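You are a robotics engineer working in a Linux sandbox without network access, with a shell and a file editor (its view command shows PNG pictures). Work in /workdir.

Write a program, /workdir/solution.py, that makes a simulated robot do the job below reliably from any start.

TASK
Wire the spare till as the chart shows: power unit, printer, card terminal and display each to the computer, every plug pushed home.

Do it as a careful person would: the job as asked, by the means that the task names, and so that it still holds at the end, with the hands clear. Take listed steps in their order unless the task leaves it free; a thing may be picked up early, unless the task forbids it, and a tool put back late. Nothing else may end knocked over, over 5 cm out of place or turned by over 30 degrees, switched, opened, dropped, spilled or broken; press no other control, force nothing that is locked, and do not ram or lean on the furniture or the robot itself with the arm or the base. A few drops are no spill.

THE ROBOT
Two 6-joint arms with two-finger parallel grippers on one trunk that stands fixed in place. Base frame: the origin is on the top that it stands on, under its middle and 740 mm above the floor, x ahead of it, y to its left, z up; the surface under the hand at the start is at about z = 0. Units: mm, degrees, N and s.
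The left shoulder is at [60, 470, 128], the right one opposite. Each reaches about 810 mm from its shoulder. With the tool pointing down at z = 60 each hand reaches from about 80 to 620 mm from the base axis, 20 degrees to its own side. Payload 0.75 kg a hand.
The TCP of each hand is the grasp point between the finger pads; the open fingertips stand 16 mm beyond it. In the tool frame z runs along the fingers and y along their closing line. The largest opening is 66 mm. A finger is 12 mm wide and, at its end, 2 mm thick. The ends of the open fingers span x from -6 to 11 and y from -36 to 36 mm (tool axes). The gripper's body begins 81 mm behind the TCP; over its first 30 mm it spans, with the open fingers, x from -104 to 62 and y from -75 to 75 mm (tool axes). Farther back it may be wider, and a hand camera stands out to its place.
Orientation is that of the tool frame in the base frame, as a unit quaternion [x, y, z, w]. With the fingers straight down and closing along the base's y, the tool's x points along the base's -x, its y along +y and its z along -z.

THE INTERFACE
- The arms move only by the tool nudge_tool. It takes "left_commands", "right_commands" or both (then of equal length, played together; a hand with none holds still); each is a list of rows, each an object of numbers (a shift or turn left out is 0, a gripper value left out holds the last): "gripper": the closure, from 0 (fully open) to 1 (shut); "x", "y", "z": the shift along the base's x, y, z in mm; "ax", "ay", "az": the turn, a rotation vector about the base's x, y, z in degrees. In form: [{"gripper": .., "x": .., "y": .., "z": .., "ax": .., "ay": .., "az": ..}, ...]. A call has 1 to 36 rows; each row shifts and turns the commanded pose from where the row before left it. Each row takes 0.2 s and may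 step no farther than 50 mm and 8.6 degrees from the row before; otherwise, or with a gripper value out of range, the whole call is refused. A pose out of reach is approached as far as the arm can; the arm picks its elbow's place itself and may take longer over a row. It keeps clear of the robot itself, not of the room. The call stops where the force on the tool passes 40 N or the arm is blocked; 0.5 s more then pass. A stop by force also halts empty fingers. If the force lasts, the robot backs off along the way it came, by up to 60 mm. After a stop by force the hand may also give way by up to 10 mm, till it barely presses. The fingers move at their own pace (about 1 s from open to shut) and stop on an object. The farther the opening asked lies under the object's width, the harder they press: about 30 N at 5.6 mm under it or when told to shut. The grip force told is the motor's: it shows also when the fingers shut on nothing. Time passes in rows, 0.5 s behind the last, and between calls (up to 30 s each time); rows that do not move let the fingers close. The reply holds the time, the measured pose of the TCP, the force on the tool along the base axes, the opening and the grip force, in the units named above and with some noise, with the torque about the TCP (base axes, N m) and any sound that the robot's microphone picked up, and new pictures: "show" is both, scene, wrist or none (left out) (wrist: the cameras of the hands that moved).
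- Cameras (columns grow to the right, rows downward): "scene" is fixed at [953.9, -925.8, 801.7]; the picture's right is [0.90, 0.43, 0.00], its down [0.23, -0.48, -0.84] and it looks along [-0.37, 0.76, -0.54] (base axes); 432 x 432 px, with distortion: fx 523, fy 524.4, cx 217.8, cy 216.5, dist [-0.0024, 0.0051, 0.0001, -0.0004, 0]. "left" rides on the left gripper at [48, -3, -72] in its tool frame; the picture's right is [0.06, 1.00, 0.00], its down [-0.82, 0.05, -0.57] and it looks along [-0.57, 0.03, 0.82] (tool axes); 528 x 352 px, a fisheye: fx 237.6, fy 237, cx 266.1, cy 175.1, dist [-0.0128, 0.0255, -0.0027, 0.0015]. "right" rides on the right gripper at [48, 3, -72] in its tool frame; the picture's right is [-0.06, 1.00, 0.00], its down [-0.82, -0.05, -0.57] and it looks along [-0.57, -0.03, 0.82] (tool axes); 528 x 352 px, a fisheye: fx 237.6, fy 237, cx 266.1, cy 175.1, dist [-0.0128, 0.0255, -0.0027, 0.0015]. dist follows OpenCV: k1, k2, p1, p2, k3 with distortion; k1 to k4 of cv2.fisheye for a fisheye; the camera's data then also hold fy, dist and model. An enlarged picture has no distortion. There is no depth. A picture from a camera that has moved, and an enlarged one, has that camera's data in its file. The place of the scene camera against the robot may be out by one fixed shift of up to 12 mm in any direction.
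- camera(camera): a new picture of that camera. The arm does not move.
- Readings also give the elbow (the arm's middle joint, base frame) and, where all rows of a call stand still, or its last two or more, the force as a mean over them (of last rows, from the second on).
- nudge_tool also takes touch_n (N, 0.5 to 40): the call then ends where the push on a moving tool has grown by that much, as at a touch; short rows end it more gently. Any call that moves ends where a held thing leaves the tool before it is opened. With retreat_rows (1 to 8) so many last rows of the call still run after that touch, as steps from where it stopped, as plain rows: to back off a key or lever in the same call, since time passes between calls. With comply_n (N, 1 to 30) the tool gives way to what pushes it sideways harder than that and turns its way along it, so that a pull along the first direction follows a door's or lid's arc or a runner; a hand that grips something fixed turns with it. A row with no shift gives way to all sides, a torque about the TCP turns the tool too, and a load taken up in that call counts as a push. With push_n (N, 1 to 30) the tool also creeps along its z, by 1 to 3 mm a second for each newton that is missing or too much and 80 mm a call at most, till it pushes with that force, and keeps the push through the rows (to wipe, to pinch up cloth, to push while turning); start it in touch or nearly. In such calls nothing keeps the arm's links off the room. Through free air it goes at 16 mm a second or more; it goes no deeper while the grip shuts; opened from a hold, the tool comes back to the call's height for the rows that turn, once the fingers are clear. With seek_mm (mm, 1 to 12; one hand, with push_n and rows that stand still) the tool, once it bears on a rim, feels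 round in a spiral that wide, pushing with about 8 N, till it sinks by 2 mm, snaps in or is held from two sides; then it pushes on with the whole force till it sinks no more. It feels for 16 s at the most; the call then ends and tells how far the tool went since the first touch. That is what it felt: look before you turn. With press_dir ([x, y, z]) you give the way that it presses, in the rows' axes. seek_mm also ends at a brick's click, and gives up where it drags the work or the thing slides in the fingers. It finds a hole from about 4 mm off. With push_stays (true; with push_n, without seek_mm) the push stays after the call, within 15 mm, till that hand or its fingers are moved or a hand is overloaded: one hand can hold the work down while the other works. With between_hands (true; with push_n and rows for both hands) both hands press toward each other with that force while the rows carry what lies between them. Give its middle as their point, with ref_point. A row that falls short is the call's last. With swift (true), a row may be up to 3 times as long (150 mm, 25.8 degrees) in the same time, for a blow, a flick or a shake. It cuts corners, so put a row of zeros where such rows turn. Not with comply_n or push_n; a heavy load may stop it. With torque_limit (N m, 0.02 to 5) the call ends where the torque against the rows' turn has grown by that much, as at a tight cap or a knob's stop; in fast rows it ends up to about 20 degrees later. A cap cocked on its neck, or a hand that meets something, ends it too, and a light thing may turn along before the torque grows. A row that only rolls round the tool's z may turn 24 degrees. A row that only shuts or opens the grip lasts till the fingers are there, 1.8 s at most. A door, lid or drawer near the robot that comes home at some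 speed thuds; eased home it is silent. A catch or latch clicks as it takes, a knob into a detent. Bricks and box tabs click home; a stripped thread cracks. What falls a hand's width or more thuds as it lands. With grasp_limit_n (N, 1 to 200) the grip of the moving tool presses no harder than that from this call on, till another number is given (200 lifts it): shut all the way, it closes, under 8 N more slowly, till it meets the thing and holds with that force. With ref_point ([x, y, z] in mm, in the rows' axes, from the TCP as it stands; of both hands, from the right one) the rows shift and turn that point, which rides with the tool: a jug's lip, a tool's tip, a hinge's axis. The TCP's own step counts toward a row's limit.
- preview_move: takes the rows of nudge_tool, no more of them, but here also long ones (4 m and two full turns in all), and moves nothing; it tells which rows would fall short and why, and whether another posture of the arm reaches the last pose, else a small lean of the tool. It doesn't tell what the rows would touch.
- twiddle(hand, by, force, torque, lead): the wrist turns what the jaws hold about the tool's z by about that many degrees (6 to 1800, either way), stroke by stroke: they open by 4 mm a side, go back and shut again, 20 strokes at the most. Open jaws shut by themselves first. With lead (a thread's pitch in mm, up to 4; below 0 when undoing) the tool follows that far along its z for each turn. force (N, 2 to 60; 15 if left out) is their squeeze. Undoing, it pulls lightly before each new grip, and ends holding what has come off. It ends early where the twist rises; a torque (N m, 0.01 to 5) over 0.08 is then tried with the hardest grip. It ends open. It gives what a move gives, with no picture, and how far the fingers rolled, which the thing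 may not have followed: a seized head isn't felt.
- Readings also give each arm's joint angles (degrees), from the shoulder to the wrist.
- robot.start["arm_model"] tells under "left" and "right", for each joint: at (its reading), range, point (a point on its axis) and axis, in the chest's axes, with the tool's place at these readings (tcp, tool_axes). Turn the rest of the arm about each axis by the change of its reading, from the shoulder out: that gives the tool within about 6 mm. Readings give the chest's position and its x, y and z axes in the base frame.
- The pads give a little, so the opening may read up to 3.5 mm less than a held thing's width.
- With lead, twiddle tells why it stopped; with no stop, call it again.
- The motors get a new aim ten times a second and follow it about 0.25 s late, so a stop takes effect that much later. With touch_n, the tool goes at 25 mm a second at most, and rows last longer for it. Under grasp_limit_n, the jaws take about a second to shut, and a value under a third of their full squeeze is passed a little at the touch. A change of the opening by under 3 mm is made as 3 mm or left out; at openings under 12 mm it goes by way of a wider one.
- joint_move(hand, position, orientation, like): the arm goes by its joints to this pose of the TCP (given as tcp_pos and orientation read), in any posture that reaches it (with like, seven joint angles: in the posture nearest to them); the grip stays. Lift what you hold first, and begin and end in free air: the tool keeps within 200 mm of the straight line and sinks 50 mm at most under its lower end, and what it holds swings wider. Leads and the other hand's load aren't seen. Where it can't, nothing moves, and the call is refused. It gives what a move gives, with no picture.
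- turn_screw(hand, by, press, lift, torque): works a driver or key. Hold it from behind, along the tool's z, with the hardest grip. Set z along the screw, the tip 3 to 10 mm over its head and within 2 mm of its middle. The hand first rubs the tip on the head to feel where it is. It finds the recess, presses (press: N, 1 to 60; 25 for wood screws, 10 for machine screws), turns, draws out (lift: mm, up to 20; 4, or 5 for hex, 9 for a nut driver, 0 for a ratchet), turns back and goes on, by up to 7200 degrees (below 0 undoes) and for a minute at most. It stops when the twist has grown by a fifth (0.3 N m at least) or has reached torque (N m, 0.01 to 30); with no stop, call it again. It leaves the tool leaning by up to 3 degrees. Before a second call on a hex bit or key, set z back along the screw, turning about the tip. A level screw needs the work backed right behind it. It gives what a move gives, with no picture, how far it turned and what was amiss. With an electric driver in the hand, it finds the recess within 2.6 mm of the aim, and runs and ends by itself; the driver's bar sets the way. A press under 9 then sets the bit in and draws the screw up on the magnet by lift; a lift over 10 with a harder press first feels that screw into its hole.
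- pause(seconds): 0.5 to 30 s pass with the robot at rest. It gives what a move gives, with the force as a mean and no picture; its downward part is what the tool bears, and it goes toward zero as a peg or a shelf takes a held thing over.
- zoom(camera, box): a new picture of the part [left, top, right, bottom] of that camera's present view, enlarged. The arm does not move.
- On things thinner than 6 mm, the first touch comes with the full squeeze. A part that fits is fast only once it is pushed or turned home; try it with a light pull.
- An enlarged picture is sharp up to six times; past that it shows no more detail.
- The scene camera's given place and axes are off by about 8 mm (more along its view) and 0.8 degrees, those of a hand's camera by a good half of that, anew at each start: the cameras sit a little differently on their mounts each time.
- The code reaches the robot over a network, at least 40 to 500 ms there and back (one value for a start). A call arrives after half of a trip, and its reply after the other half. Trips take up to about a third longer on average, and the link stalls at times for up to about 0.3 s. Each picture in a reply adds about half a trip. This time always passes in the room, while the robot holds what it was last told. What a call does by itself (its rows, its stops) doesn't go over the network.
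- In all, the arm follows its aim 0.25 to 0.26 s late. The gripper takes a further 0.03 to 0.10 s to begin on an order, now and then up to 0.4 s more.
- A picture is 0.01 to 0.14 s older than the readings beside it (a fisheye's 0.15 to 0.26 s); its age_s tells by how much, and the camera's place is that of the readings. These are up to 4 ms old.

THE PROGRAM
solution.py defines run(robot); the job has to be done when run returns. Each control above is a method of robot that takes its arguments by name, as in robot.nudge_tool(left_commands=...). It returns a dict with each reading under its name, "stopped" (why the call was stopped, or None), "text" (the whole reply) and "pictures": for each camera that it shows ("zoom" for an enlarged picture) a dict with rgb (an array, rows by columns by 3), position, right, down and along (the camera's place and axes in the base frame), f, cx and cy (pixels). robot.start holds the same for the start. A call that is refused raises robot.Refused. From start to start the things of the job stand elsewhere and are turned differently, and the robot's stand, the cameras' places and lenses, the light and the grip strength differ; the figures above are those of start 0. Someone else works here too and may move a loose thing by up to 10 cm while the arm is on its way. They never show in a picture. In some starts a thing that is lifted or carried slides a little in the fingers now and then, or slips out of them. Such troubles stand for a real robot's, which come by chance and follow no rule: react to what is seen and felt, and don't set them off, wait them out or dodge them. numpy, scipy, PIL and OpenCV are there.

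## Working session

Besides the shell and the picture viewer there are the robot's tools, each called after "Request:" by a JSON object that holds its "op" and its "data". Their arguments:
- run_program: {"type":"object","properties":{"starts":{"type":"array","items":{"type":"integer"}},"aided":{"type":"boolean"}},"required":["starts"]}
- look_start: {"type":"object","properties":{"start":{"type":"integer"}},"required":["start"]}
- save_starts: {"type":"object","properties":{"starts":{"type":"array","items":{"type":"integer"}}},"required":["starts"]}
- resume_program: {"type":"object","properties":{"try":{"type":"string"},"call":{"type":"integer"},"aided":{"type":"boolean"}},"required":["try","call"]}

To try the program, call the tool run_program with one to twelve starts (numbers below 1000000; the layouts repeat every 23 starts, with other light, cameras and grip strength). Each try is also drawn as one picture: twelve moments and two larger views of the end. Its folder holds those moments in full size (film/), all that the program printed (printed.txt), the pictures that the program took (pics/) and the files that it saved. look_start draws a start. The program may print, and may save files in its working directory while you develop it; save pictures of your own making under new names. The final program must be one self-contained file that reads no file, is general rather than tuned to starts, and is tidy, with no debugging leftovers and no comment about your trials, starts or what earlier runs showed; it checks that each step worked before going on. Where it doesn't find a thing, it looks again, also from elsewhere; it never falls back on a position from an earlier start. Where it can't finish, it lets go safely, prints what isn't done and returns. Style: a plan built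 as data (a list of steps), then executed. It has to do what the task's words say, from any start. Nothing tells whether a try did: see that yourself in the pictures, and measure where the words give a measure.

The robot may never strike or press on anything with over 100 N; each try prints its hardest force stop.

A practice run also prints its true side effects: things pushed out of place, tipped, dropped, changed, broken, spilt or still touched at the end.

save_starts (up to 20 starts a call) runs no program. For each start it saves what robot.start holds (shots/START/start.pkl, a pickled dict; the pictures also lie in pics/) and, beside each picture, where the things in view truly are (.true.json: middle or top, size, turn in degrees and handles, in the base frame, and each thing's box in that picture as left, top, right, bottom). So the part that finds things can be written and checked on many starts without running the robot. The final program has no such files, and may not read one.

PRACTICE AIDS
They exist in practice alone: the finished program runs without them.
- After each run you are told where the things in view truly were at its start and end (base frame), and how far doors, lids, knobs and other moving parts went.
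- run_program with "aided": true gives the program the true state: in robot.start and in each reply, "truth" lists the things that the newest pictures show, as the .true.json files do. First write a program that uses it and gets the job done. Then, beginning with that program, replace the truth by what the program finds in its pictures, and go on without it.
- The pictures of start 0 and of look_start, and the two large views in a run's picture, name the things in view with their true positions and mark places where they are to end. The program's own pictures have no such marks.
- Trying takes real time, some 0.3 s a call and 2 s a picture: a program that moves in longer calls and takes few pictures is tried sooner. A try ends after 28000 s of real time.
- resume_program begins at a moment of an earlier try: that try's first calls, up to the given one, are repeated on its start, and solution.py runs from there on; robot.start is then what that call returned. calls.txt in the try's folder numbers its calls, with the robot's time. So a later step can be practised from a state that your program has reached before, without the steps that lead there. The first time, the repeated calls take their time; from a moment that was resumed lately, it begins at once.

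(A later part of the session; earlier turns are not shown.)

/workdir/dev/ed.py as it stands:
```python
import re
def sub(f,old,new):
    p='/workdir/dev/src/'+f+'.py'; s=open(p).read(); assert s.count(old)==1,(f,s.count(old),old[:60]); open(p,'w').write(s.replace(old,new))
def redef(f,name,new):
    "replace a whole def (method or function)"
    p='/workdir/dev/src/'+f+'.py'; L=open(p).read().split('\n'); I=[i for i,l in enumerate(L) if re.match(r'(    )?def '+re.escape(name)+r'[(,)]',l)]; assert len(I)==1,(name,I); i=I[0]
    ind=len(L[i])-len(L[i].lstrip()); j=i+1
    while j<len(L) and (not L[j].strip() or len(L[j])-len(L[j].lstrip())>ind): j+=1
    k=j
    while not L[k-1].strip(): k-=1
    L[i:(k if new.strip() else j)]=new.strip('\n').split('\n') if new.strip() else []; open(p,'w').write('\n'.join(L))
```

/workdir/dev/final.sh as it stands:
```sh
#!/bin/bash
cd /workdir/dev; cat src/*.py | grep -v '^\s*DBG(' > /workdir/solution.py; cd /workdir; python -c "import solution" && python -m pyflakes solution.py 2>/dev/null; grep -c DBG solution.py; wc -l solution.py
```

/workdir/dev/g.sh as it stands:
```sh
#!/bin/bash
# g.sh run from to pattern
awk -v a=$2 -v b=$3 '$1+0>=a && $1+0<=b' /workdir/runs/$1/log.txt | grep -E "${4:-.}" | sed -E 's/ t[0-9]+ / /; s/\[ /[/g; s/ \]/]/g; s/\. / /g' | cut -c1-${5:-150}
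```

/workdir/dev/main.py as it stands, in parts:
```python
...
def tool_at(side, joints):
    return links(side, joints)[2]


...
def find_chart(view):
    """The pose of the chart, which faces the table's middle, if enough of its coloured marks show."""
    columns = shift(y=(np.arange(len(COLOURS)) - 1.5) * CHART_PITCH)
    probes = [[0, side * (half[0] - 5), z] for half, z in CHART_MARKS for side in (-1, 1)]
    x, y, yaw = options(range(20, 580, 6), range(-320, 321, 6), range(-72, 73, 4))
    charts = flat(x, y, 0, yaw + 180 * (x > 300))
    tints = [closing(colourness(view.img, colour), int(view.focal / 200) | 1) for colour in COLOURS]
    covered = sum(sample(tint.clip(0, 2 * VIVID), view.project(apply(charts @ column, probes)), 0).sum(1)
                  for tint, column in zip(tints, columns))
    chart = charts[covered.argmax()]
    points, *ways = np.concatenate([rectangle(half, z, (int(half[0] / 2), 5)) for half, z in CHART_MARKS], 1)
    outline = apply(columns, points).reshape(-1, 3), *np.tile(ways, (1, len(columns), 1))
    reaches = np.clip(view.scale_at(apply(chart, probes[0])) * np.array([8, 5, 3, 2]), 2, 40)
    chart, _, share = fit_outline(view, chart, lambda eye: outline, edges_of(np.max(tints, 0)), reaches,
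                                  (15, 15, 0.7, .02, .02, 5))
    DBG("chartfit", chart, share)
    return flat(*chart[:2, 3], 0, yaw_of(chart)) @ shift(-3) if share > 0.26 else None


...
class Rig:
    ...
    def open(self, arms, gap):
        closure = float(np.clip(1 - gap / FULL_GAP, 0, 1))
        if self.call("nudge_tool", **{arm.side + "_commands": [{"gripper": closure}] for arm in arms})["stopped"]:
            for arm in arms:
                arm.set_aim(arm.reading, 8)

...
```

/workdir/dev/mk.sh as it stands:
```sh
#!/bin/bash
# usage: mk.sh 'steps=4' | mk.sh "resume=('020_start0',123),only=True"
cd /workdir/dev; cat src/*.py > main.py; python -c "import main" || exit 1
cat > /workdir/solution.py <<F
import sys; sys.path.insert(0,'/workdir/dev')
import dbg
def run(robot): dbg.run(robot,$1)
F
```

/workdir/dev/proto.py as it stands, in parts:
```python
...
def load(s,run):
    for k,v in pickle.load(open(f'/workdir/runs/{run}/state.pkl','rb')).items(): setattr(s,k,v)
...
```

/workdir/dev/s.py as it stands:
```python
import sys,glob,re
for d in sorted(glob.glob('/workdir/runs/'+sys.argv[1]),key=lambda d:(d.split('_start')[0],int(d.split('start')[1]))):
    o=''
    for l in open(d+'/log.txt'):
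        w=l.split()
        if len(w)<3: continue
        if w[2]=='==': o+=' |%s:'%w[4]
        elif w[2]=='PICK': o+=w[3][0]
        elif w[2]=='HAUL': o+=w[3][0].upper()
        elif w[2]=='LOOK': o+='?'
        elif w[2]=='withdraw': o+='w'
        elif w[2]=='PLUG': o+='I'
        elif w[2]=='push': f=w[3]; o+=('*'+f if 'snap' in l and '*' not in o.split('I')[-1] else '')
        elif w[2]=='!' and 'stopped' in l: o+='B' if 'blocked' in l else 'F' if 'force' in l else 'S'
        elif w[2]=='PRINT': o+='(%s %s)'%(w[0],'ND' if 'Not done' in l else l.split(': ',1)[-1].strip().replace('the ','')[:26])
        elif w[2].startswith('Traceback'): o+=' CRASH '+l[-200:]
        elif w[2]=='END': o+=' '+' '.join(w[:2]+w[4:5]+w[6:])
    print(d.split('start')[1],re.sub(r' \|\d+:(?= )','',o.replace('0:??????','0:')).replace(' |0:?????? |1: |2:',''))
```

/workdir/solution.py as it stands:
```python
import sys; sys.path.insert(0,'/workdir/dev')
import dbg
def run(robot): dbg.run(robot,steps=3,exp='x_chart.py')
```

```bash
cd /workdir/dev && for r in 291 268 302 308 307 309; do echo == $r; ./g.sh 073_start$r 0 980 'chartfit|EXP|wiring|PRINT|!|Trace' 200; done
```

```text
== 291
15 chartfit [149.8 -174.3 7.4 -0 -0 -1.5] 0.58
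62 chartfit [175.7 -186.8 3.4 0 -0 -1.2] 0.69
80 chartfit [137.6 -268.3 -0.3 0 0 -20.4] 0.04
84 chartfit [126.8 3.5 3.3 0 0 -2.8] 0.58
84 EXP
89 chartfit [143.9 -207.5 0.1 -0 -0 -63.2] 0.05
93 chartfit [127 3.3 2.9 -0 0 -2.8] 0.51
97 chartfit [123.4 5 3.8 0 0 -1.9] 0.50
101 chartfit [128.6 5.6 2.5 -0 0 -2.9] 0.62
105 chartfit [120.8 8 2.5 0 0 -2.7] 0.53
105 ((wiring chart (115.00 4.00 210.00) 88.00))
110 chartfit [132.2 -298 0 -0 0 -18.5] 0.04
114 chartfit [126.7 3.2 3.3 -0 0 -2.7] 0.54
132 chartfit [173.9 -190.9 3.3 0 -0 -2.] 0.70
137 chartfit [174.1 -190.7 3.5 -0 -0 -2.] 0.69
141 chartfit [181.2 -185.2 2.8 -0 0 -2.2] 0.59
149 chartfit [176.3 -189.4 1.7 -0 0 -1.4] 0.42
153 chartfit [181.5 -182.8 2.4 0 0 -2.2] 0.58
159 Traceback (most recent call last): File "/workdir/dev/dbg.py", line 80, in run if exp: exec(open('/workdir/dev/'+exp).read(),{**vars(M),'F':F,'log':log,'truth':truth,'P':P}) ~~~~^^^^^^^^^^^^^^^^^^
== 268
15 chartfit [169.4 -196.8 7.1 -0.1 -0 -1.3] 0.58
64 chartfit [173.2 -187 1.2 -0 -0 -1.6] 0.59
82 chartfit [523.2 -45.7 0.1 0 0 163.7] 0.10
86 chartfit [121.6 8.8 3.4 0 0 -1.] 0.56
86 EXP
91 chartfit [526.4 -34.5 0.1 0 0 163.4] 0.10
95 chartfit [121.9 8.6 3.6 0 0 -1.] 0.53
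99 chartfit [124.8 4.4 1 -0 0 0.4] 0.44
103 chartfit [122.7 9.6 2.9 0 0 -1.1] 0.56
107 chartfit [119.6 9.2 1.4 0 0 -0.9] 0.41
107 ((wiring chart (112.00 10.00 210.00) 90.00))
112 chartfit [524.7 -40.3 0.1 -0 0 163.4] 0.10
116 chartfit [121.7 8.7 3.4 0 0 -1.] 0.54
134 chartfit [169.7 -189.9 1.1 -0 -0 -2.8] 0.60
139 chartfit [169.7 -189.8 1.1 -0 -0 -2.8] 0.60
143 chartfit [176.8 -184.2 3.1 0 0 -2.9] 0.60
147 chartfit [176.4 -192.3 2.1 -0 0 -1.5] 0.38
151 chartfit [172.8 -190 2.4 0 0 -2.6] 0.57
155 chartfit [178 -193.4 2.2 -0 0 -1.] 0.44
155 ((wiring chart (165.00 -187.00 210.00) 88.00))
== 302
16 chartfit [179.8 -185.5 -5.9 0.1 -0 -13.7] 0.68
65 chartfit [177.7 -192.9 -1.9 0 -0 -13.4] 0.68
83 chartfit [123.5 15.9 -0.9 0 0 -1.2] 0.34
83 EXP
88 chartfit [123.5 15.9 -0.9 0 0 -1.2] 0.36
92 chartfit [125 18.3 2.3 0 0 -1.5] 0.48
96 chartfit [129.1 20.7 3.1 0 -0 -0.5] 0.50
100 chartfit [128.1 20.8 3.1 0 0 -1.9] 0.56
104 chartfit [130 19.3 3.4 0 0 -0.5] 0.47
104 ((wiring chart (116.00 20.00 210.00) 89.00))
109 chartfit [123.5 15.9 -0.9 0 0 -1.2] 0.35
127 chartfit [171.3 -205.1 -2 0 -0 -12.7] 0.65
132 chartfit [171.5 -204.9 -1.9 0 -0 -12.7] 0.67
136 chartfit [178.2 -195.9 0.8 0 0 -13.] 0.56
142 chartfit [177.1 -198.4 2.1 0 0 -12.6] 0.37
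146 chartfit [180.2 -189.3 1.6 0 0 -13.2] 0.60
150 chartfit [177.2 -198 2.3 0 0 -12.5] 0.41
150 ((wiring chart (167.00 -196.00 210.00) 78.00))
== 308
17 chartfit [461.3 67.9 14.6 -0.1 -0 -177.1] 0.46
66 chartfit [471.5 45 -0.9 0 -0 -178.1] 0.68
66 EXP
72 chartfit [471.6 45.1 -1 0 -0 -178.] 0.68
76 chartfit [499.2 -11.6 0.4 0 -0 178.5] 0.23
80 chartfit [460 36.1 -6.4 0.1 -0 -178.8] 0.59
84 chartfit [502.4 -11.5 -1.7 0 -0 177.7] 0.25
88 chartfit [461.4 37.9 -3.8 0.1 0 -178.8] 0.59
88 ((wiring chart (472.00 43.00 210.00) -88.00))
94 chartfit [471.6 45.1 -1 0 -0 -178.1] 0.67
98 chartfit [472.8 35.3 6.7 0 0 -177.9] 0.52
102 chartfit [459.9 36.6 -5.8 0.1 -0 -178.7] 0.58
106 chartfit [469 39 7.7 0 0 -177.6] 0.52
110 chartfit [459.5 39.8 -3.1 0.1 0 -178.6] 0.58
110 ((wiring chart (472.00 43.00 210.00) -88.00))
== 307
16 chartfit [136.2 -3.8 -3.1 -0.2 0 -3.1] 0.61
65 chartfit [144.9 -13.9 2 -0.1 0 -2.1] 0.84
65 EXP
69 chartfit [144.6 -13.5 1.9 -0 0 -2.1] 0.85
73 chartfit [150.9 -19.2 2.1 -0 0 -3.1] 0.52
77 chartfit [153 -14.2 3 0 0 -2.4] 0.53
81 chartfit [153.2 -15.8 2 -0 0 -3.5] 0.56
85 chartfit [154.6 -15.1 2.5 0 0 -2.4] 0.45
85 ((wiring chart (135.00 -19.00 210.00) 88.00))
89 chartfit [144.5 -13.5 1.9 -0.1 0 -2.2] 0.84
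93 chartfit [151.5 -19.2 2.3 0 0 -3.2] 0.48
97 chartfit [152.7 -14.2 3.3 0 0 -2.4] 0.47
101 chartfit [152.3 -16.8 2.3 -0 -0 -3.4] 0.52
105 chartfit [155.1 -15.4 2.5 0 0 -2.4] 0.54
105 ((wiring chart (135.00 -19.00 210.00) 88.00))
== 309
16 chartfit [163.9 -135.9 9.2 -0.1 -0 -1.4] 0.60
65 chartfit [173.1 -135.5 -4.9 0.1 -0 -2.4] 0.74
83 chartfit [130.1 7.3 -1.3 0 0 -0.6] 0.38
83 EXP
88 chartfit [130 7.2 -1.3 0 0 -0.6] 0.39
92 chartfit [131.5 1 3.6 -0.1 -0 -0.2] 0.41
96 chartfit [127.1 12.7 2.9 -0 0 -0.8] 0.40
100 chartfit [132.9 0.5 3.8 -0 -0 0.1] 0.46
104 chartfit [126.4 14.4 2 -0 -0 -0.8] 0.37
104 ((wiring chart (119.00 12.00 210.00) 90.00))
109 chartfit [130.1 7.4 -1.3 0 0 -0.6] 0.37
116 ! stopped in row 8 (right hand): the held thing left the tool; the commanded pose is now the measured one
122 Traceback (most recent call last): File "/workdir/dev/dbg.py", line 80, in run if exp: exec(open('/workdir/dev/'+exp).read(),{**vars(M),'F':F,'log':log,'truth':truth,'P':P}) ~~~~^^^^^^^^^^^^^^^^^^
```

```bash
cd /workdir/dev && grep -h Traceback /workdir/runs/073_start{291,309}/log.txt | rev | cut -c1-500 | rev; ./g.sh 073_start291 140 170 . 200; ./g.sh 073_start309 109 170 . 200
```

```text
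141 chartfit [181.2 -185.2 2.8 -0 0 -2.2] 0.59
141 seen [178.2 -185.1 0 0 0 -2.2]
149 chartfit [176.3 -189.4 1.7 -0 0 -1.4] 0.42
149 seen [173.3 -189.3 0 0 0 -1.4]
153 chartfit [181.5 -182.8 2.4 0 0 -2.2] 0.58
153 seen [178.5 -182.7 0 0 0 -2.2]
159 Traceback (most recent call last): File "/workdir/dev/dbg.py", line 80, in run if exp: exec(open('/workdir/dev/'+exp).read(),{**vars(M),'F':F,'log':log,'truth':truth,'P':P}) ~~~~^^^^^^^^^^^^^^^^^^
159 END real 344 cpu 32 filled 0
109 chartfit [130.1 7.4 -1.3 0 0 -0.6] 0.37
109 chart [127.1 7.5 0 0 0 -0.6]
116 ! stopped in row 8 (right hand): the held thing left the tool; the commanded pose is now the measured one
122 Traceback (most recent call last): File "/workdir/dev/dbg.py", line 80, in run if exp: exec(open('/workdir/dev/'+exp).read(),{**vars(M),'F':F,'log':log,'truth':truth,'P':P}) ~~~~^^^^^^^^^^^^^^^^^^
122 END real 255 cpu 20 filled 0bash: rev: command not found
bash: rev: command not found
```

```bash
cd /workdir/dev && grep -h Traceback /workdir/runs/073_start{291,309}/log.txt | tr -d '~^' | cut -c150-1400; cat > t20.py <<'E'
from d import *
W=pickle.load(open('/workdir/runs/073_start291/wr.pkl','rb'))
for n,c,s,a in W:
    if 141<n<160: print(n,c,s,a['right'][0].round(),a['right'][1].round(),a['right'][2][:3].round(),tool_at('right',a['right'][0])[:3,3].round())
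E
python t20.py
```

```text
F,'log':log,'truth':truth,'P':P})  File "<string>", line 5, in <module> File "/workdir/dev/main.py", line 1952, in chart_views self.park()  File "/workdir/dev/main.py", line 1819, in park self.travel(arm, tool_at(arm.side, arm.rest), 36, CARRY_Z)  File "/workdir/dev/main.py", line 1813, in travel self.rig.follow({arm: arm.course(arm.joints, stop, pace)}, 0)  File "/workdir/dev/dbg.py", line 33, in g r=f(*a,**k) File "/workdir/dev/main.py", line 827, in follow raise Trouble("the arm is kept off its course") main.Trouble: the arm is kept off its course
F,'log':log,'truth':truth,'P':P})  File "<string>", line 4, in <module> File "/workdir/dev/main.py", line 2019, in put_chart_back self.carry_chart(self.chart_home)  File "/workdir/dev/main.py", line 2061, in carry_chart move(lifted @ start, lifted @ goal, 10)  File "/workdir/dev/main.py", line 2048, in move rig.follow({arm: joints_for(arm.side, places @ grip) for arm, grip in grips.items()})  File "/workdir/dev/dbg.py", line 33, in g r=f(*a,**k) File "/workdir/dev/main.py", line 824, in follow raise Trouble(stopped) main.Trouble: stopped in row 8 (right hand): the held thing left the tool; the commanded pose is now the measured one
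142 nudge_tool None [-46.  -4.  63.   2. 120.  -2.] [-46.  -5.  62.   2. 120.  -2.] [-3.  4. -6.] [ 271. -679.  390.]
143 nudge_tool None [ 17.  38.  33.  91. 126. -76.] [ 17.  38.  32.  92. 126. -77.] [-9. -3. -4.] [ 401. -198.  390.]
144 nudge_tool None [ 17.  36.  54.  80. 125. -97.] [ 16.  33.  54.  80. 125. -97.] [12.  4.  1.] [ 406. -199.  311.]
146 nudge_tool None [ 16.  39.  35.  91. 126. -78.] [ 17.  38.  34.  92. 126. -78.] [-11.  -2.  -4.] [ 407. -198.  380.]
147 nudge_tool None [-45.  -6.  67.   1. 117.  -3.] [-45.  -8.  67.   1. 116.  -3.] [ 5. -4.  6.] [ 272. -677.  380.]
148 nudge_tool None [-45. -12.  95.   1.  95.  -2.] [-45. -13.  95.   1.  95.  -2.] [ 3. -4.  3.] [ 274. -681.  271.]
149 joint_move None [-45. -12.  95.   1.  95.  -2.] [-45. -13.  95.   1.  95.  -2.] [ 2. -3.  2.] [ 273. -681.  270.]
150 nudge_tool None [-45. -12.  95.   1.  95.  -2.] [-45. -13.  95.   1.  95.  -2.] [ 2. -3.  2.] [ 273. -681.  270.]
152 nudge_tool None [-45. -12.  95.   1.  95.  -2.] [-45. -13.  95.   1.  95.  -2.] [ 3. -3.  3.] [ 273. -681.  270.]
153 joint_move None [-45. -12.  95.   1.  95.  -2.] [-45. -13.  95.   1.  95.  -2.] [ 1. -2.  2.] [ 273. -681.  270.]
154 nudge_tool None [-45.   8.  26.   1. 125.  -2.] [-45.   9.  23.   1. 126.  -2.] [-3.  5. -7.] [ 301. -708.  481.]
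155 nudge_tool None [  5.  30.  23. 105. 125. -55.] [  5.  30.  23. 106. 125. -55.] [-4. -1. -2.] [ 371. -285.  501.]
156 nudge_tool None [   5.   24.   71.   75.  125. -105.] [   5.   24.   71.   75.  125. -106.] [ 1. -0.  2.] [ 401. -279.  322.]
158 nudge_tool None [  5.  29.  26. 105. 125. -56.] [  6.  30.  23. 106. 125. -55.] [-8. -1. -5.] [ 371. -283.  499.]
159 nudge_tool None [-34.  13.  23.  37. 126. -21.] [-45.   7.  23.   1. 126.  -3.] [ 6. -4.  8.] [ 394. -579.  480.]
```

```bash
cd /workdir/dev && cat > e.py <<'E'
from ed import *
sub('b_vision','if share > 0.26 else None','if share > 0.3 else None')
E
python e.py; ./mk.sh ''; python s.py '072*'; ./g.sh 072_start287 800 1100 'PICK|PLUG|PRINT|!|push|after|STEP|withdraw' 130 | head -70
```

```text
274  |1:???????????? |3:?????? |4:?? |6:R?L |7:?????R?L |8:L?L???R |9:L?R |10:?rI*16.00rI*18 |11:?R |12:?r?????rI*18??lI*18 |13:?L |14:?lI*16.00?lI*18 |15:L |16:??lI*16.00lI*12.00 1221 t1881 2475 214 filled 8
286  |1:?????? |6:RRL |7:RL |8:LR |9:rI*20.00rI*16.00 |10:LR |11:rI*20.00rI*20.00 |12:?L |13:lI*18lrI*18 |14:?L |15:lI*16.00lI*18 943 t1501 2148 179 filled 8
287  |1:?????? |6:RL |7:RL |8:LR |9:rI*16.00rI*16.00 |10:LR |11:rI*16.00rI*20.00 |12:L |13:lI*22.50lrI*22 |14:L |15:ll(828 jaws shut to 0.0 mm, which)??lI*16.00??lIFwFFF*18.00 1030 t1656 2395 198 filled 8
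288  |1:?????? |6:RL |7:RL |8:LR |9:rI*12rI*16.00 |10:LR |11:rI*12.00rI*20.00 |12:?L |13:lI*12.00lrI*18 |14:L |15:llI*16.00lI*18 953 t1574 2219 188 filled 8
289  |1:?????? |6:RL |7:RLS(201 stopped in row 12 (left ha)L |8:LLR |9:rI*16.00rI*18 |10:LR |11:rI*20.00rI*16.00 |12:L |13:lI*16.00lrI*18 |14:L |15:lI*18lI*20.00 951 t1650 2255 191 filled 8
290  |1:?????? |6:RL |7:RL |8:LR |9:LR |10:rI*16.00rI*20.00 |11:R |12:rI*18rI*12.00 |13:?L |14:lI*18lI*12.00 |15:?L |16:lI*16.00lI*16.00 887 t1301 1907 175 filled 8
291  |1:?????? |6:RL |7:RL |8:??LR |9:rI*16.00rIw*12.00 |10:LR |11:rI*16.00rI*20.00 |12:??L |13:lI*20.00rrrI*22 |14:??L |15:llI*16.00rIFw*16.00 |26:(985 chart is not in sight)(1006 chart is not in sight)(1028 chart is not in sight)(1049 chart is not in sight)(1049 ND) 1056 t1724 2402 211 filled 8
292  |1:?????? |6:RL |7:RL |8:LR |9:LR |10:rI*22.50rI*20.00 |11:??R |12:rI*18rI*20.00 |13:L |14:lI*22lI*12.00 |15:L |16:lI*16.00lI*20.00 904 t1419 2102 192 filled 8
293  |1:?????? |6:RL |7:L |8:LLR |9:rI*18rI*20.00 |10:LR |11:rI*16.00rI*16.00 |12:L |13:lISw(614 plug is not in fingers)*25.00??l??r??r??r??r(835 a plug does not come to li)RrrrIFwFF*18.00 |14:L |15:lI*16.00lI*18 1217 t1723 2560 215 filled 8
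294  |1:?????? |6:RL |7:RL |8:LR |9:rI*16.00rI*18 |10:LR |11:rI*20.00rI*20.00 |12:?L |13:llrI*18lI*16.00 |14:?L |15:llI*16.00lIFwF*18.00 961 t1534 2232 189 filled 8
295  |1:?????? |6:??RL |7:RL |8:LR |9:rI*20.00rI*16.00 |10:LR |11:rI*16.00rI*16.00 |12:?LR |13:rI*18llI*22 |14:L |15:lI*16.00lrI*16.00 989 t1415 2109 198 filled 8
299  |1:?????? |6:RL |7:RL |8:LRS(287 stopped in row 12 (right h)R |9:LR |10:rI*12.00rI*18 |11:?R |12:rIFwrI*18rI*16.00 |13:L |14:lI*12lI*16.00 |15:L |16:??llI*16.00lI*18 1046 t1520 2336 197 filled 8
810 PICK left green [515 91 267.] [-11 0 6 5 -9.]
828 PRINT Setback in trying to connect the display: the jaws shut to 0.0 mm, which is not the plug's width
850 PICK left green [496 97 226.] [-10 0 2 0 0.]
864 PLUG left (green display)
882 push 8.00 [4.3 0.4 -0.4 -0 -3.6 0.1] [7.5 -0.4 2.9]
883 push 12.00 [5.6 0.6 -0.6 0.1 -3.8 -0.2] [9 1.3 3.7]
884 push 12.00 [5.9 0.5 -0.6 0.3 -3.5 -0.] [15 -1.2 1.3]
885 ! snap
885 push 16.00 [8.9 0.7 -0.5 0.2 -3.6 0.3] [10.2 1.7 -1.2] snap
886 after [9.6 0.7 -0.2 0.2 -3.7 0.] [12.6 0.1 2.]
908 PICK left green [524 91 263.] [-11 0 4 5 -9.]
922 PLUG left (green computer)
941 push 12 [3.6 0.6 -0.4 0.5 -1.6 0.5] [7.9 8 2.1] steady
942 push 18 [7.3 0.6 0.6 0.7 -1.8 0.6] [5.1 15.8 9.5] steady
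943 push 22 [7.4 0.7 0.5 1 -1.5 0.6] [17.7 0.6 3.1] steady
944 ! stopped in row 5 (left hand): the force on the tool passed its limit at 40 N (the readings are from after the stop); the com
950 withdraw False [7.3 -0.3 2.3]
951 push 8.00 [7.6 0.6 1.6 0.4 -1.2 -0.1] [8.5 1.1 5.9]
952 push 12.00 [7.6 0.8 1.2 0.6 -0.6 0.4] [10.2 1.8 2.4]
953 push 16.00 [7.6 1.1 0.8 0.9 0.2 0.7] [20.2 -4.2 3.4]
954 push 20.00 [8.5 0.9 2.2 0.6 -0.9 0.6] [4.7 19.4 8.]
955 push 22.50 [8.6 0.8 2.3 0.6 -1.1 0.4] [20.6 0.8 4.8]
956 ! stopped in row 2 (left hand): the force on the tool passed its limit at 40 N (the readings are from after the stop); the com
957 push 25.00 [8.8 -0 2.5 0.6 -0.9 0.4] [-3.4 3.4 1.1]
958 push 14.00 [9 0.4 2.9 0.7 -1.7 0.5] [5.6 12.1 12.5]
959 push 18.00 [8.8 0.7 3.2 0.7 -2.2 0.6] [13 10.1 7.3]
960 push 20.50 [9.1 0.6 3.6 0.8 -2.9 0.4] [13.5 9.5 7.7]
961 push 23.00 [10.8 0.2 4.8 0.3 -4.9 -0.] [18.8 2.8 4.9]
962 ! stopped in row 2 (left hand): the force on the tool passed its limit at 42 N (the readings are from after the stop); the com
963 push 23.00 [11.2 0.1 5.2 0.4 -4.9 0.1] [-1.5 3.4 -0.3]
964 push 14.00 [11.2 0.7 4.9 0.4 -5 0.4] [15.9 1.2 1.]
965 push 18.00 [11.3 0.7 5.1 0.4 -5 0.4] [10.4 10.4 8.]
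966 ! stopped in row 2 (left hand): the force on the tool passed its limit at 40 N (the readings are from after the stop); the com
967 push 20.50 [11.1 0.2 5.5 0.8 -4.7 0.8] [-2.5 5.2 1.2]
968 push 14.00 [11.2 0.5 5.3 0.6 -5 0.8] [-1.7 21.2 13.3]
969 ! snap
969 push 18.00 [11.5 1.1 5.1 0.5 -5.2 0.6] [14.6 6.5 5.1] snap
970 after [11.7 1 5.2 0.5 -5.2 0.7] [11 5.7 3.6]
973 == STEP 16 inspect the plugs
985 == STEP 17 finish connecting the power unit
985 == STEP 18 finish connecting the printer
985 == STEP 19 finish connecting the card terminal
985 == STEP 20 finish connecting the display
985 == STEP 21 inspect the plugs
994 == STEP 22 finish connecting the power unit
994 == STEP 23 finish connecting the printer
994 == STEP 24 finish connecting the card terminal
994 == STEP 25 finish connecting the display
994 == STEP 26 put the chart back
1021 == STEP 27 clear the hands
```

```bash
cd /workdir/dev && rm -rf src_v11 && cp -r src src_v11 && ./final.sh; python un.py; awk 'length>120 && !/DBG/' src/*.py
```

```text
0
2363 solution.py
set()
```

```bash
cd /workdir/dev && cat src/d_bench.py
```

```text
# -------------------------------------------------------------------------------------------- bench

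HAND_SIGHT = 340.0  # how far off a hand's camera still places things well
CORD_GAP = 26.0  # the longest hidden piece across which a cord is followed
ERROR_SPREAD = [12, 12, 18, .6, .6, .6] + 2 * [.85, .45, .55, 2.3, 1.1, 2.5] + [40, 40, 5]  # scene camera, arms, row

Socket = namedtuple("Socket", "colour device")
Sighting = namedtuple("Sighting", "arm reading local mark")  # a mark is a socket, or a ray of the scene camera


def sighting(arm, view, point, mark):
    return Sighting(arm, None if arm is None else arm.reading, apply(inverse(view.pose), point), mark)


class Bench:
    """Where things are. The row's x points out of the devices' faces and its y runs along them."""

    def __init__(self, rig):
        self.rig = rig
        self.row = self.first_row = self.chart = None
        self.along = {Socket(colour, "computer"): y for colour, y in PORTS.items()}
        self.sightings, self.errors = [], np.zeros(len(ERROR_SPREAD))
        self.filled = set()
        self.plugs, self.cords, self.laid = [], {}, {}

    def local(self, points):
        return apply(inverse(self.row), points)

    def sockets(self, colour):
        """A lead's sockets, first that of the plug which lies on the left when both point at the row."""
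        sockets = [Socket(colour, "computer"), Socket(colour, DEVICES[colour])]
        if sockets[1] not in self.along:
            raise Trouble(f"the {DEVICES[colour]} has not been found")
        return sorted(sockets, key=self.along.get)

    def loose(self, colour):
        return 2 - sum(socket.colour == colour for socket in self.filled)

    def socket_pose(self, socket):
        return self.row @ flat(0, self.along[socket], SOCKET_Z, 180)

    def seated_pose(self, socket):
        return self.socket_pose(socket) @ shift(-BODY[socket.colour][0])

    @property
    def cramped(self):
        """Whether the printer's lead, once plugged in, crosses the strip of table that both arms reach."""
        return self.local([0, 0, 0])[1] - self.along[Socket("blue", "computer")] < 45

    def on_table(self, points):
        x, y, _ = np.moveaxis(self.local(points), -1, 0)
        return (x > np.where(np.abs(y) > ROW_HALF, -320, -12)) & (x < TABLE_FRONT + 30) & (np.abs(y) < TABLE_HALF - 15)

    def in_sight(self, points):
        """Whether the scene camera sees these points."""
        starts = points[..., None, :]
        lines = starts + np.arange(1, 8)[:, None] / 40 * (self.rig.scene_pose[:3, 3] - starts)
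        return self.rig.in_scene(points) & (clearance(self.housings(), lines) > 12)

    def housings(self):
        """Boxes round the devices, or round where they may stand as long as they have not been found."""
        if self.row is None:
            return [(shift(500), np.array([300, TABLE_HALF, 135]))]
        places = {"computer": 0.0, **{s.device: y for s, y in self.along.items() if s.device != "computer"}}
        boxes = [(y, box) for device, y in places.items() for box in HOUSINGS[device]]
        if len(places) < len(HOUSINGS):
            boxes.append((0.0, (0, 150, 420, 138)))
        return [(self.row @ shift(-(near + far) / 2, y), np.array([(far - near) / 2, half, top]))
                for y, (near, far, half, top) in boxes]

    def obstacles(self):
        boxes = self.housings() + [(shift(), np.array([42, 42, 170])), (shift(), np.array([25, 25, 900]))]
        boxes += [(self.seated_pose(s) @ shift(-5), BODY[s.colour] + [5, 0, 0]) for s in self.filled]
        if self.chart is not None:
            boxes.append((self.chart, np.array([8, CHART_HALF, CHART_TOP])))
        return boxes

    def note(self, arm, view, point, mark):
        self.sightings.append(sighting(arm, view, point, mark))
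        if isinstance(mark, Socket):
            self.along.setdefault(mark, self.local(point)[1])

    def labels(self, arm, view, colour):
        if arm is None:
            return find_labels(view, colour, yaw_of(self.row) + 180, (8, 8, 1, .3, .3, 2))
        points = find_labels(view, colour, yaw_of(self.row) + 180, (20, 20, 20, 3, 3, 3), [VIVID])
        return [point for point in points if length(point - view.pose[:3, 3]) < HAND_SIGHT]

    def note_labels(self, arm, view):
        """Takes the labels on the row's line for those of the computer or of their colour's device."""
        for colour in COLOURS:
            points = self.labels(arm, view, colour)
            x, y, _ = self.local(np.reshape(points, (-1, 3))).T
            for socket in (Socket(colour, "computer"), Socket(colour, DEVICES[colour])):
                if socket in self.along:
                    misses = np.hypot(x, y - self.along[socket])
                else:
                    aside = y * np.sign(self.along[Socket(colour, "computer")])
                    misses = np.where((aside > 145) & (aside < ROW_HALF), np.abs(x), np.inf)
                if misses.min(initial=np.inf) < 30:
                    self.note(arm, view, points[misses.argmin()], socket)
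        self.calibrate()
        view.pose = self.rig.scene_pose if arm is None else arm.pose @ arm.mount

    def scene_ray(self, point):
        return unit(apply(inverse(self.rig.scene_pose), point))

    def unknowns(self):
        """The errors and the devices' places along the row, and how widely they spread."""
        places = list(self.along.values())[len(COLOURS):]
        return np.r_[self.errors, places], np.r_[ERROR_SPREAD, len(places) * [1e4]]

    def unpack(self, x):
        """The scene camera's pose, the joint offsets, the row and the sockets' places that the unknowns stand for."""
        along = {**self.along, **dict(zip(list(self.along)[len(COLOURS):], x[21:]))}
        row = self.first_row @ flat(x[18], x[19], 0, x[20])
        return camera_pose(self.rig.scene) @ twist(x[:6]), x[6:18].reshape(2, 6), row, along

    def misses(self, x, sightings):
        """By how much each sighting misses its mark: across the line of sight and, from close by, along it."""
        scene, offsets, row, along = self.unpack(x)
        cameras, marks = np.tile(scene, (len(sightings), 1, 1)), []
        for arm, its in zip(self.rig.arms, offsets):
            own = [i for i, s in enumerate(sightings) if s.arm is arm]
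            readings = np.reshape([sightings[i].reading for i in own], (-1, 6))
            cameras[own] = tool_at(arm.side, readings + its) @ arm.mount
        for s in sightings:
            if isinstance(s.mark, Socket):
                marks.append(apply(row, [0, along[s.mark], SOCKET_Z + LABEL_UP]))
            else:
                ray = scene[:3, :3] @ s.mark
                marks.append(scene[:3, 3] + ray * (LYING_Z - scene[2, 3]) / ray[2])
        local = np.array([s.local for s in sightings])
        miss = apply(inverse(cameras), np.array(marks)[:, None])[:, 0] - local
        farther = np.sum(miss * unit(local), 1)
        return np.c_[miss - farther[:, None] * unit(local), 0.45 * farther * (length(local) < 130)]

    def calibrate(self):
        """Fits the scene camera's error, both arms' joint offsets and the row to all sightings."""
        x, spread = self.unknowns()
        for scale in (8, 3, 1.2) if self.sightings else ():
            x = solve(lambda x: self.misses(x, self.sightings).ravel(), x, spread, scale, 1)
        self.errors, (left, right) = x[:len(ERROR_SPREAD)], self.rig.arms
        self.rig.scene_pose, (left.offsets, right.offsets), self.row, self.along = self.unpack(x)

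    def choices(self, arm, view, rays):
        """For each label and plug in a hand's view, its sightings as each mark of its colour."""
        seen = [(label, [socket for socket in self.along if socket.colour == colour])
                for colour in COLOURS for label in self.labels(arm, view, colour)]
        self.hide_devices(view, 8)
        seen += [(fit_plug(view, colour, plug, (8, 8, 8, 2, 2, 5))[0][:3, 3], rays[colour])
                 for colour in COLOURS for plug in find_plugs(view, colour, self.on_table)]
        return [[sighting(arm, view, point, mark) for mark in marks] for point, marks in seen if marks]

    def likeliest(self, choices):
        """One sighting or none of each choice, so that they agree best with each other and with those so far."""
        if not choices:
            return []
        offered, known = [*self.sightings, *chain(*choices)], len(self.sightings)
        x, spread = self.unknowns()
        miss, slope = linearised(lambda x: self.misses(x, offered)[:, :3] / 2.5, x)

        def cost(taken):
            A, b = np.r_[slope[taken].reshape(-1, len(x)), np.diag(1 / spread)], np.r_[miss[taken].ravel(), x / spread]
            return np.linalg.lstsq(A, b, rcond=None)[1].sum() - 12 * len(taken)

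        guesses, first = [list(range(known))], known
        for choice in choices:
            guesses += [guess + [first + i] for guess in guesses for i in range(len(choice))]
            guesses, first = sorted(guesses, key=cost)[:60], first + len(choice)
        return [offered[i] for i in guesses[0][known:]]

    def hide_devices(self, view, grow):
        solids = [apply(T, np.maximum(CORNERS * half, [-1e3, -1e3, 0])) for T, half in self.housings()]
        view.hidden |= view.cover([corners - 8 * self.row[:3, 0] for corners in solids])
        solids = [apply(self.socket_pose(socket), LABEL_OUTLINE[0]) for socket in self.along]
        solids += [apply(self.seated_pose(s) @ shift(-5), CORNERS * (BODY[s.colour] + [5, 0, 0])) for s in self.filled]
        view.hidden |= view.cover(solids, grow)

    def table_view(self):
        return self.rig.scene_view(apply(self.row, lattice((-20, TABLE_FRONT + 25), (-560, 560), (0, 40))))

    def forget_leads(self):
        self.plugs, self.cords = [], {colour: np.zeros((0, 3)) for colour in COLOURS}

    def cord_points(self, view, colour, within):
        """What a view shows of a lead, less specks and what is off the table. One that is plugged in sags."""
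        uv = np.argwhere(view.coloured(colour))[:, ::-1]
        points = view.at_height(uv, CORD_Z)
        for _ in range(0 if self.loose(colour) else 4):
            points = view.at_height(uv, np.interp(self.local(points)[:, :1], (45, 170), (SOCKET_Z, CORD_Z)))
        points = 2 * np.unique((points[within(points)] / 2).round(), axis=0)
        tree = cKDTree(points)
        _, patches = connected_components(tree.sparse_distance_matrix(tree, CORD_GAP))
        return points[np.bincount(patches, self.local(points)[:, 0] < TABLE_FRONT - 10)[patches] > 24]

    def note_leads(self, view, colour, sight):
        """Adds the cords that a view shows, and the loose plugs of one colour."""
        def within(points):
            return self.on_table(points) & (length(points - view.pose[:3, 3]) < sight)

        self.hide_devices(view, 5)
        for each in COLOURS:
            self.cords[each] = np.r_[self.cords[each], self.cord_points(view, each, within)]
        self.plugs += [plug for plug in find_plugs(view, colour, within)
                       if all(length(plug[:3, 3] - known[:3, 3]) > 22 for known in self.plugs)]
        del self.plugs[self.loose(colour):]

    def clutter(self, colour):
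        """A tree of the points where other leads lie, and of where cords come out of sockets."""
        points = [self.laid.get(each, cord) if len(cord) < 200 else cord
                  for each, cord in self.cords.items() if each != colour]
        points += [apply(self.socket_pose(socket), lattice(range(-90, 0, 5), [0], [0])) for socket in self.filled]
        return cKDTree(np.concatenate(points)[:, :2])

    def trace(self, colour):
        """A tree of a loose lead's points, the run of cord from each to the nearer plug, and which that is."""
        cord = self.cords[colour]
        if len(cord) < 50:
            return None
        thickest = cord[cKDTree(cord).query_ball_point(cord, 9, return_length=True).argmax()]
        ends = [plug[:3, 3] for plug in self.plugs] or [thickest]
        tree = cKDTree(np.r_[ends, 4 * np.unique((cord / 4).round(), axis=0)] * [1, 1, 0])
        run, _, end = dijkstra(tree.sparse_distance_matrix(tree, CORD_GAP).tocsr(), indices=range(len(ends)),
                               min_only=True, return_predecessors=True)
        return tree, run, end

    def bend(self, colour, slack=0):
        """The frame at a loose lead's middle, with its x towards the plugs. With slack, one side may be unseen."""
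        cord, trace = self.cords[colour], self.trace(colour)
        if trace is None:
            return None
        off = np.abs(trace[1] - HALF_LEAD)
        middle = trace[0].data[off.argmin()]
        distances = length(cord - middle)
        ways = unit(cord - middle)[(distances > 14) & (distances < 28)]
        cut_off = off.min() >= slack and length(ways.sum(0)) >= 0.9 * len(ways)
        return None if off.min() > 70 or cut_off else flat(*middle, bearing(cord[distances < 90].mean(0) - middle))

    def farthest(self, colour, pose):
        """The point of a lead that is farthest from a frame."""
        points = np.r_[self.cords[colour], [pose[:3, 3]]]
        return points[length(points - pose[:3, 3]).argmax()]

    def open_piece(self, colour, chance):
        """The frame at a piece of cord that is well away from the plugs, the row and the table's edge."""
        tree, run, _ = self.trace(colour)
        cost = np.abs(self.local(tree.data)[:, 0] - TABLE_FRONT / 2) / 40 + 9 * (run < 55) + chance(len(run))
        return flat(*tree.data[cost.argmin()], bearing(tree.data.mean(0) - tree.data[cost.argmin()]))

    def draped(self, colour):
        """Whether a cord runs from its plug up over the devices' faces."""
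        trace = self.trace(colour)
        if trace is None or not self.plugs:
            return False
        x, y, _ = self.local(trace[0].data[(trace[1] > 55) & (trace[1] < HALF_LEAD)]).T
        return np.any((x < 16) & (np.abs(y) < ROW_HALF))

    def overhangs(self, colour):
        trace = self.trace(colour)
        return trace is not None and self.local(trace[0].data[trace[1] < HALF_LEAD])[:, 0].max() > TABLE_FRONT + 20

    def snag(self, view, colour):
        """How badly a lead would catch on others if lifted: a little under them, a lot if wound round them."""
        trace, snag = self.trace(colour), 0
        for other in set(COLOURS) - {colour} if trace else ():
            tree, run, end = trace
            under, over = (tree.query(find_crossings(view, *pair))[1] for pair in ((colour, other), (other, colour)))
            wound = any(run[o] < run[u] - 8 and (end[o] == end[u] or run[u] > HALF_LEAD - 25)
                        for u, o in product(under, over))
            snag += np.sum(run[under] > 35) + 10 * wound
        return snag

    def see_seat(self, view, socket):
        """How far a plug stands out of its socket, which is infinite if none shows there, and the plug's pose."""
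        colour = socket.colour
        seated = fit_label(view, colour, self.socket_pose(socket), (8, 8, 8, .3, .3, .3))[0] @ shift(-BODY[colour][0])
        plug, _, share = max((fit_plug(view, colour, seated @ shift(-out), (6, 1, 1e-3, 1, 1, 3)) for out in (0, 4, 8)),
                             key=lambda fit: fit[2])
        DBG("seat", socket, inverse(seated) @ plug, share)
        return -(inverse(seated) @ plug)[0, 3] if share > 0.4 else np.inf, plug
```

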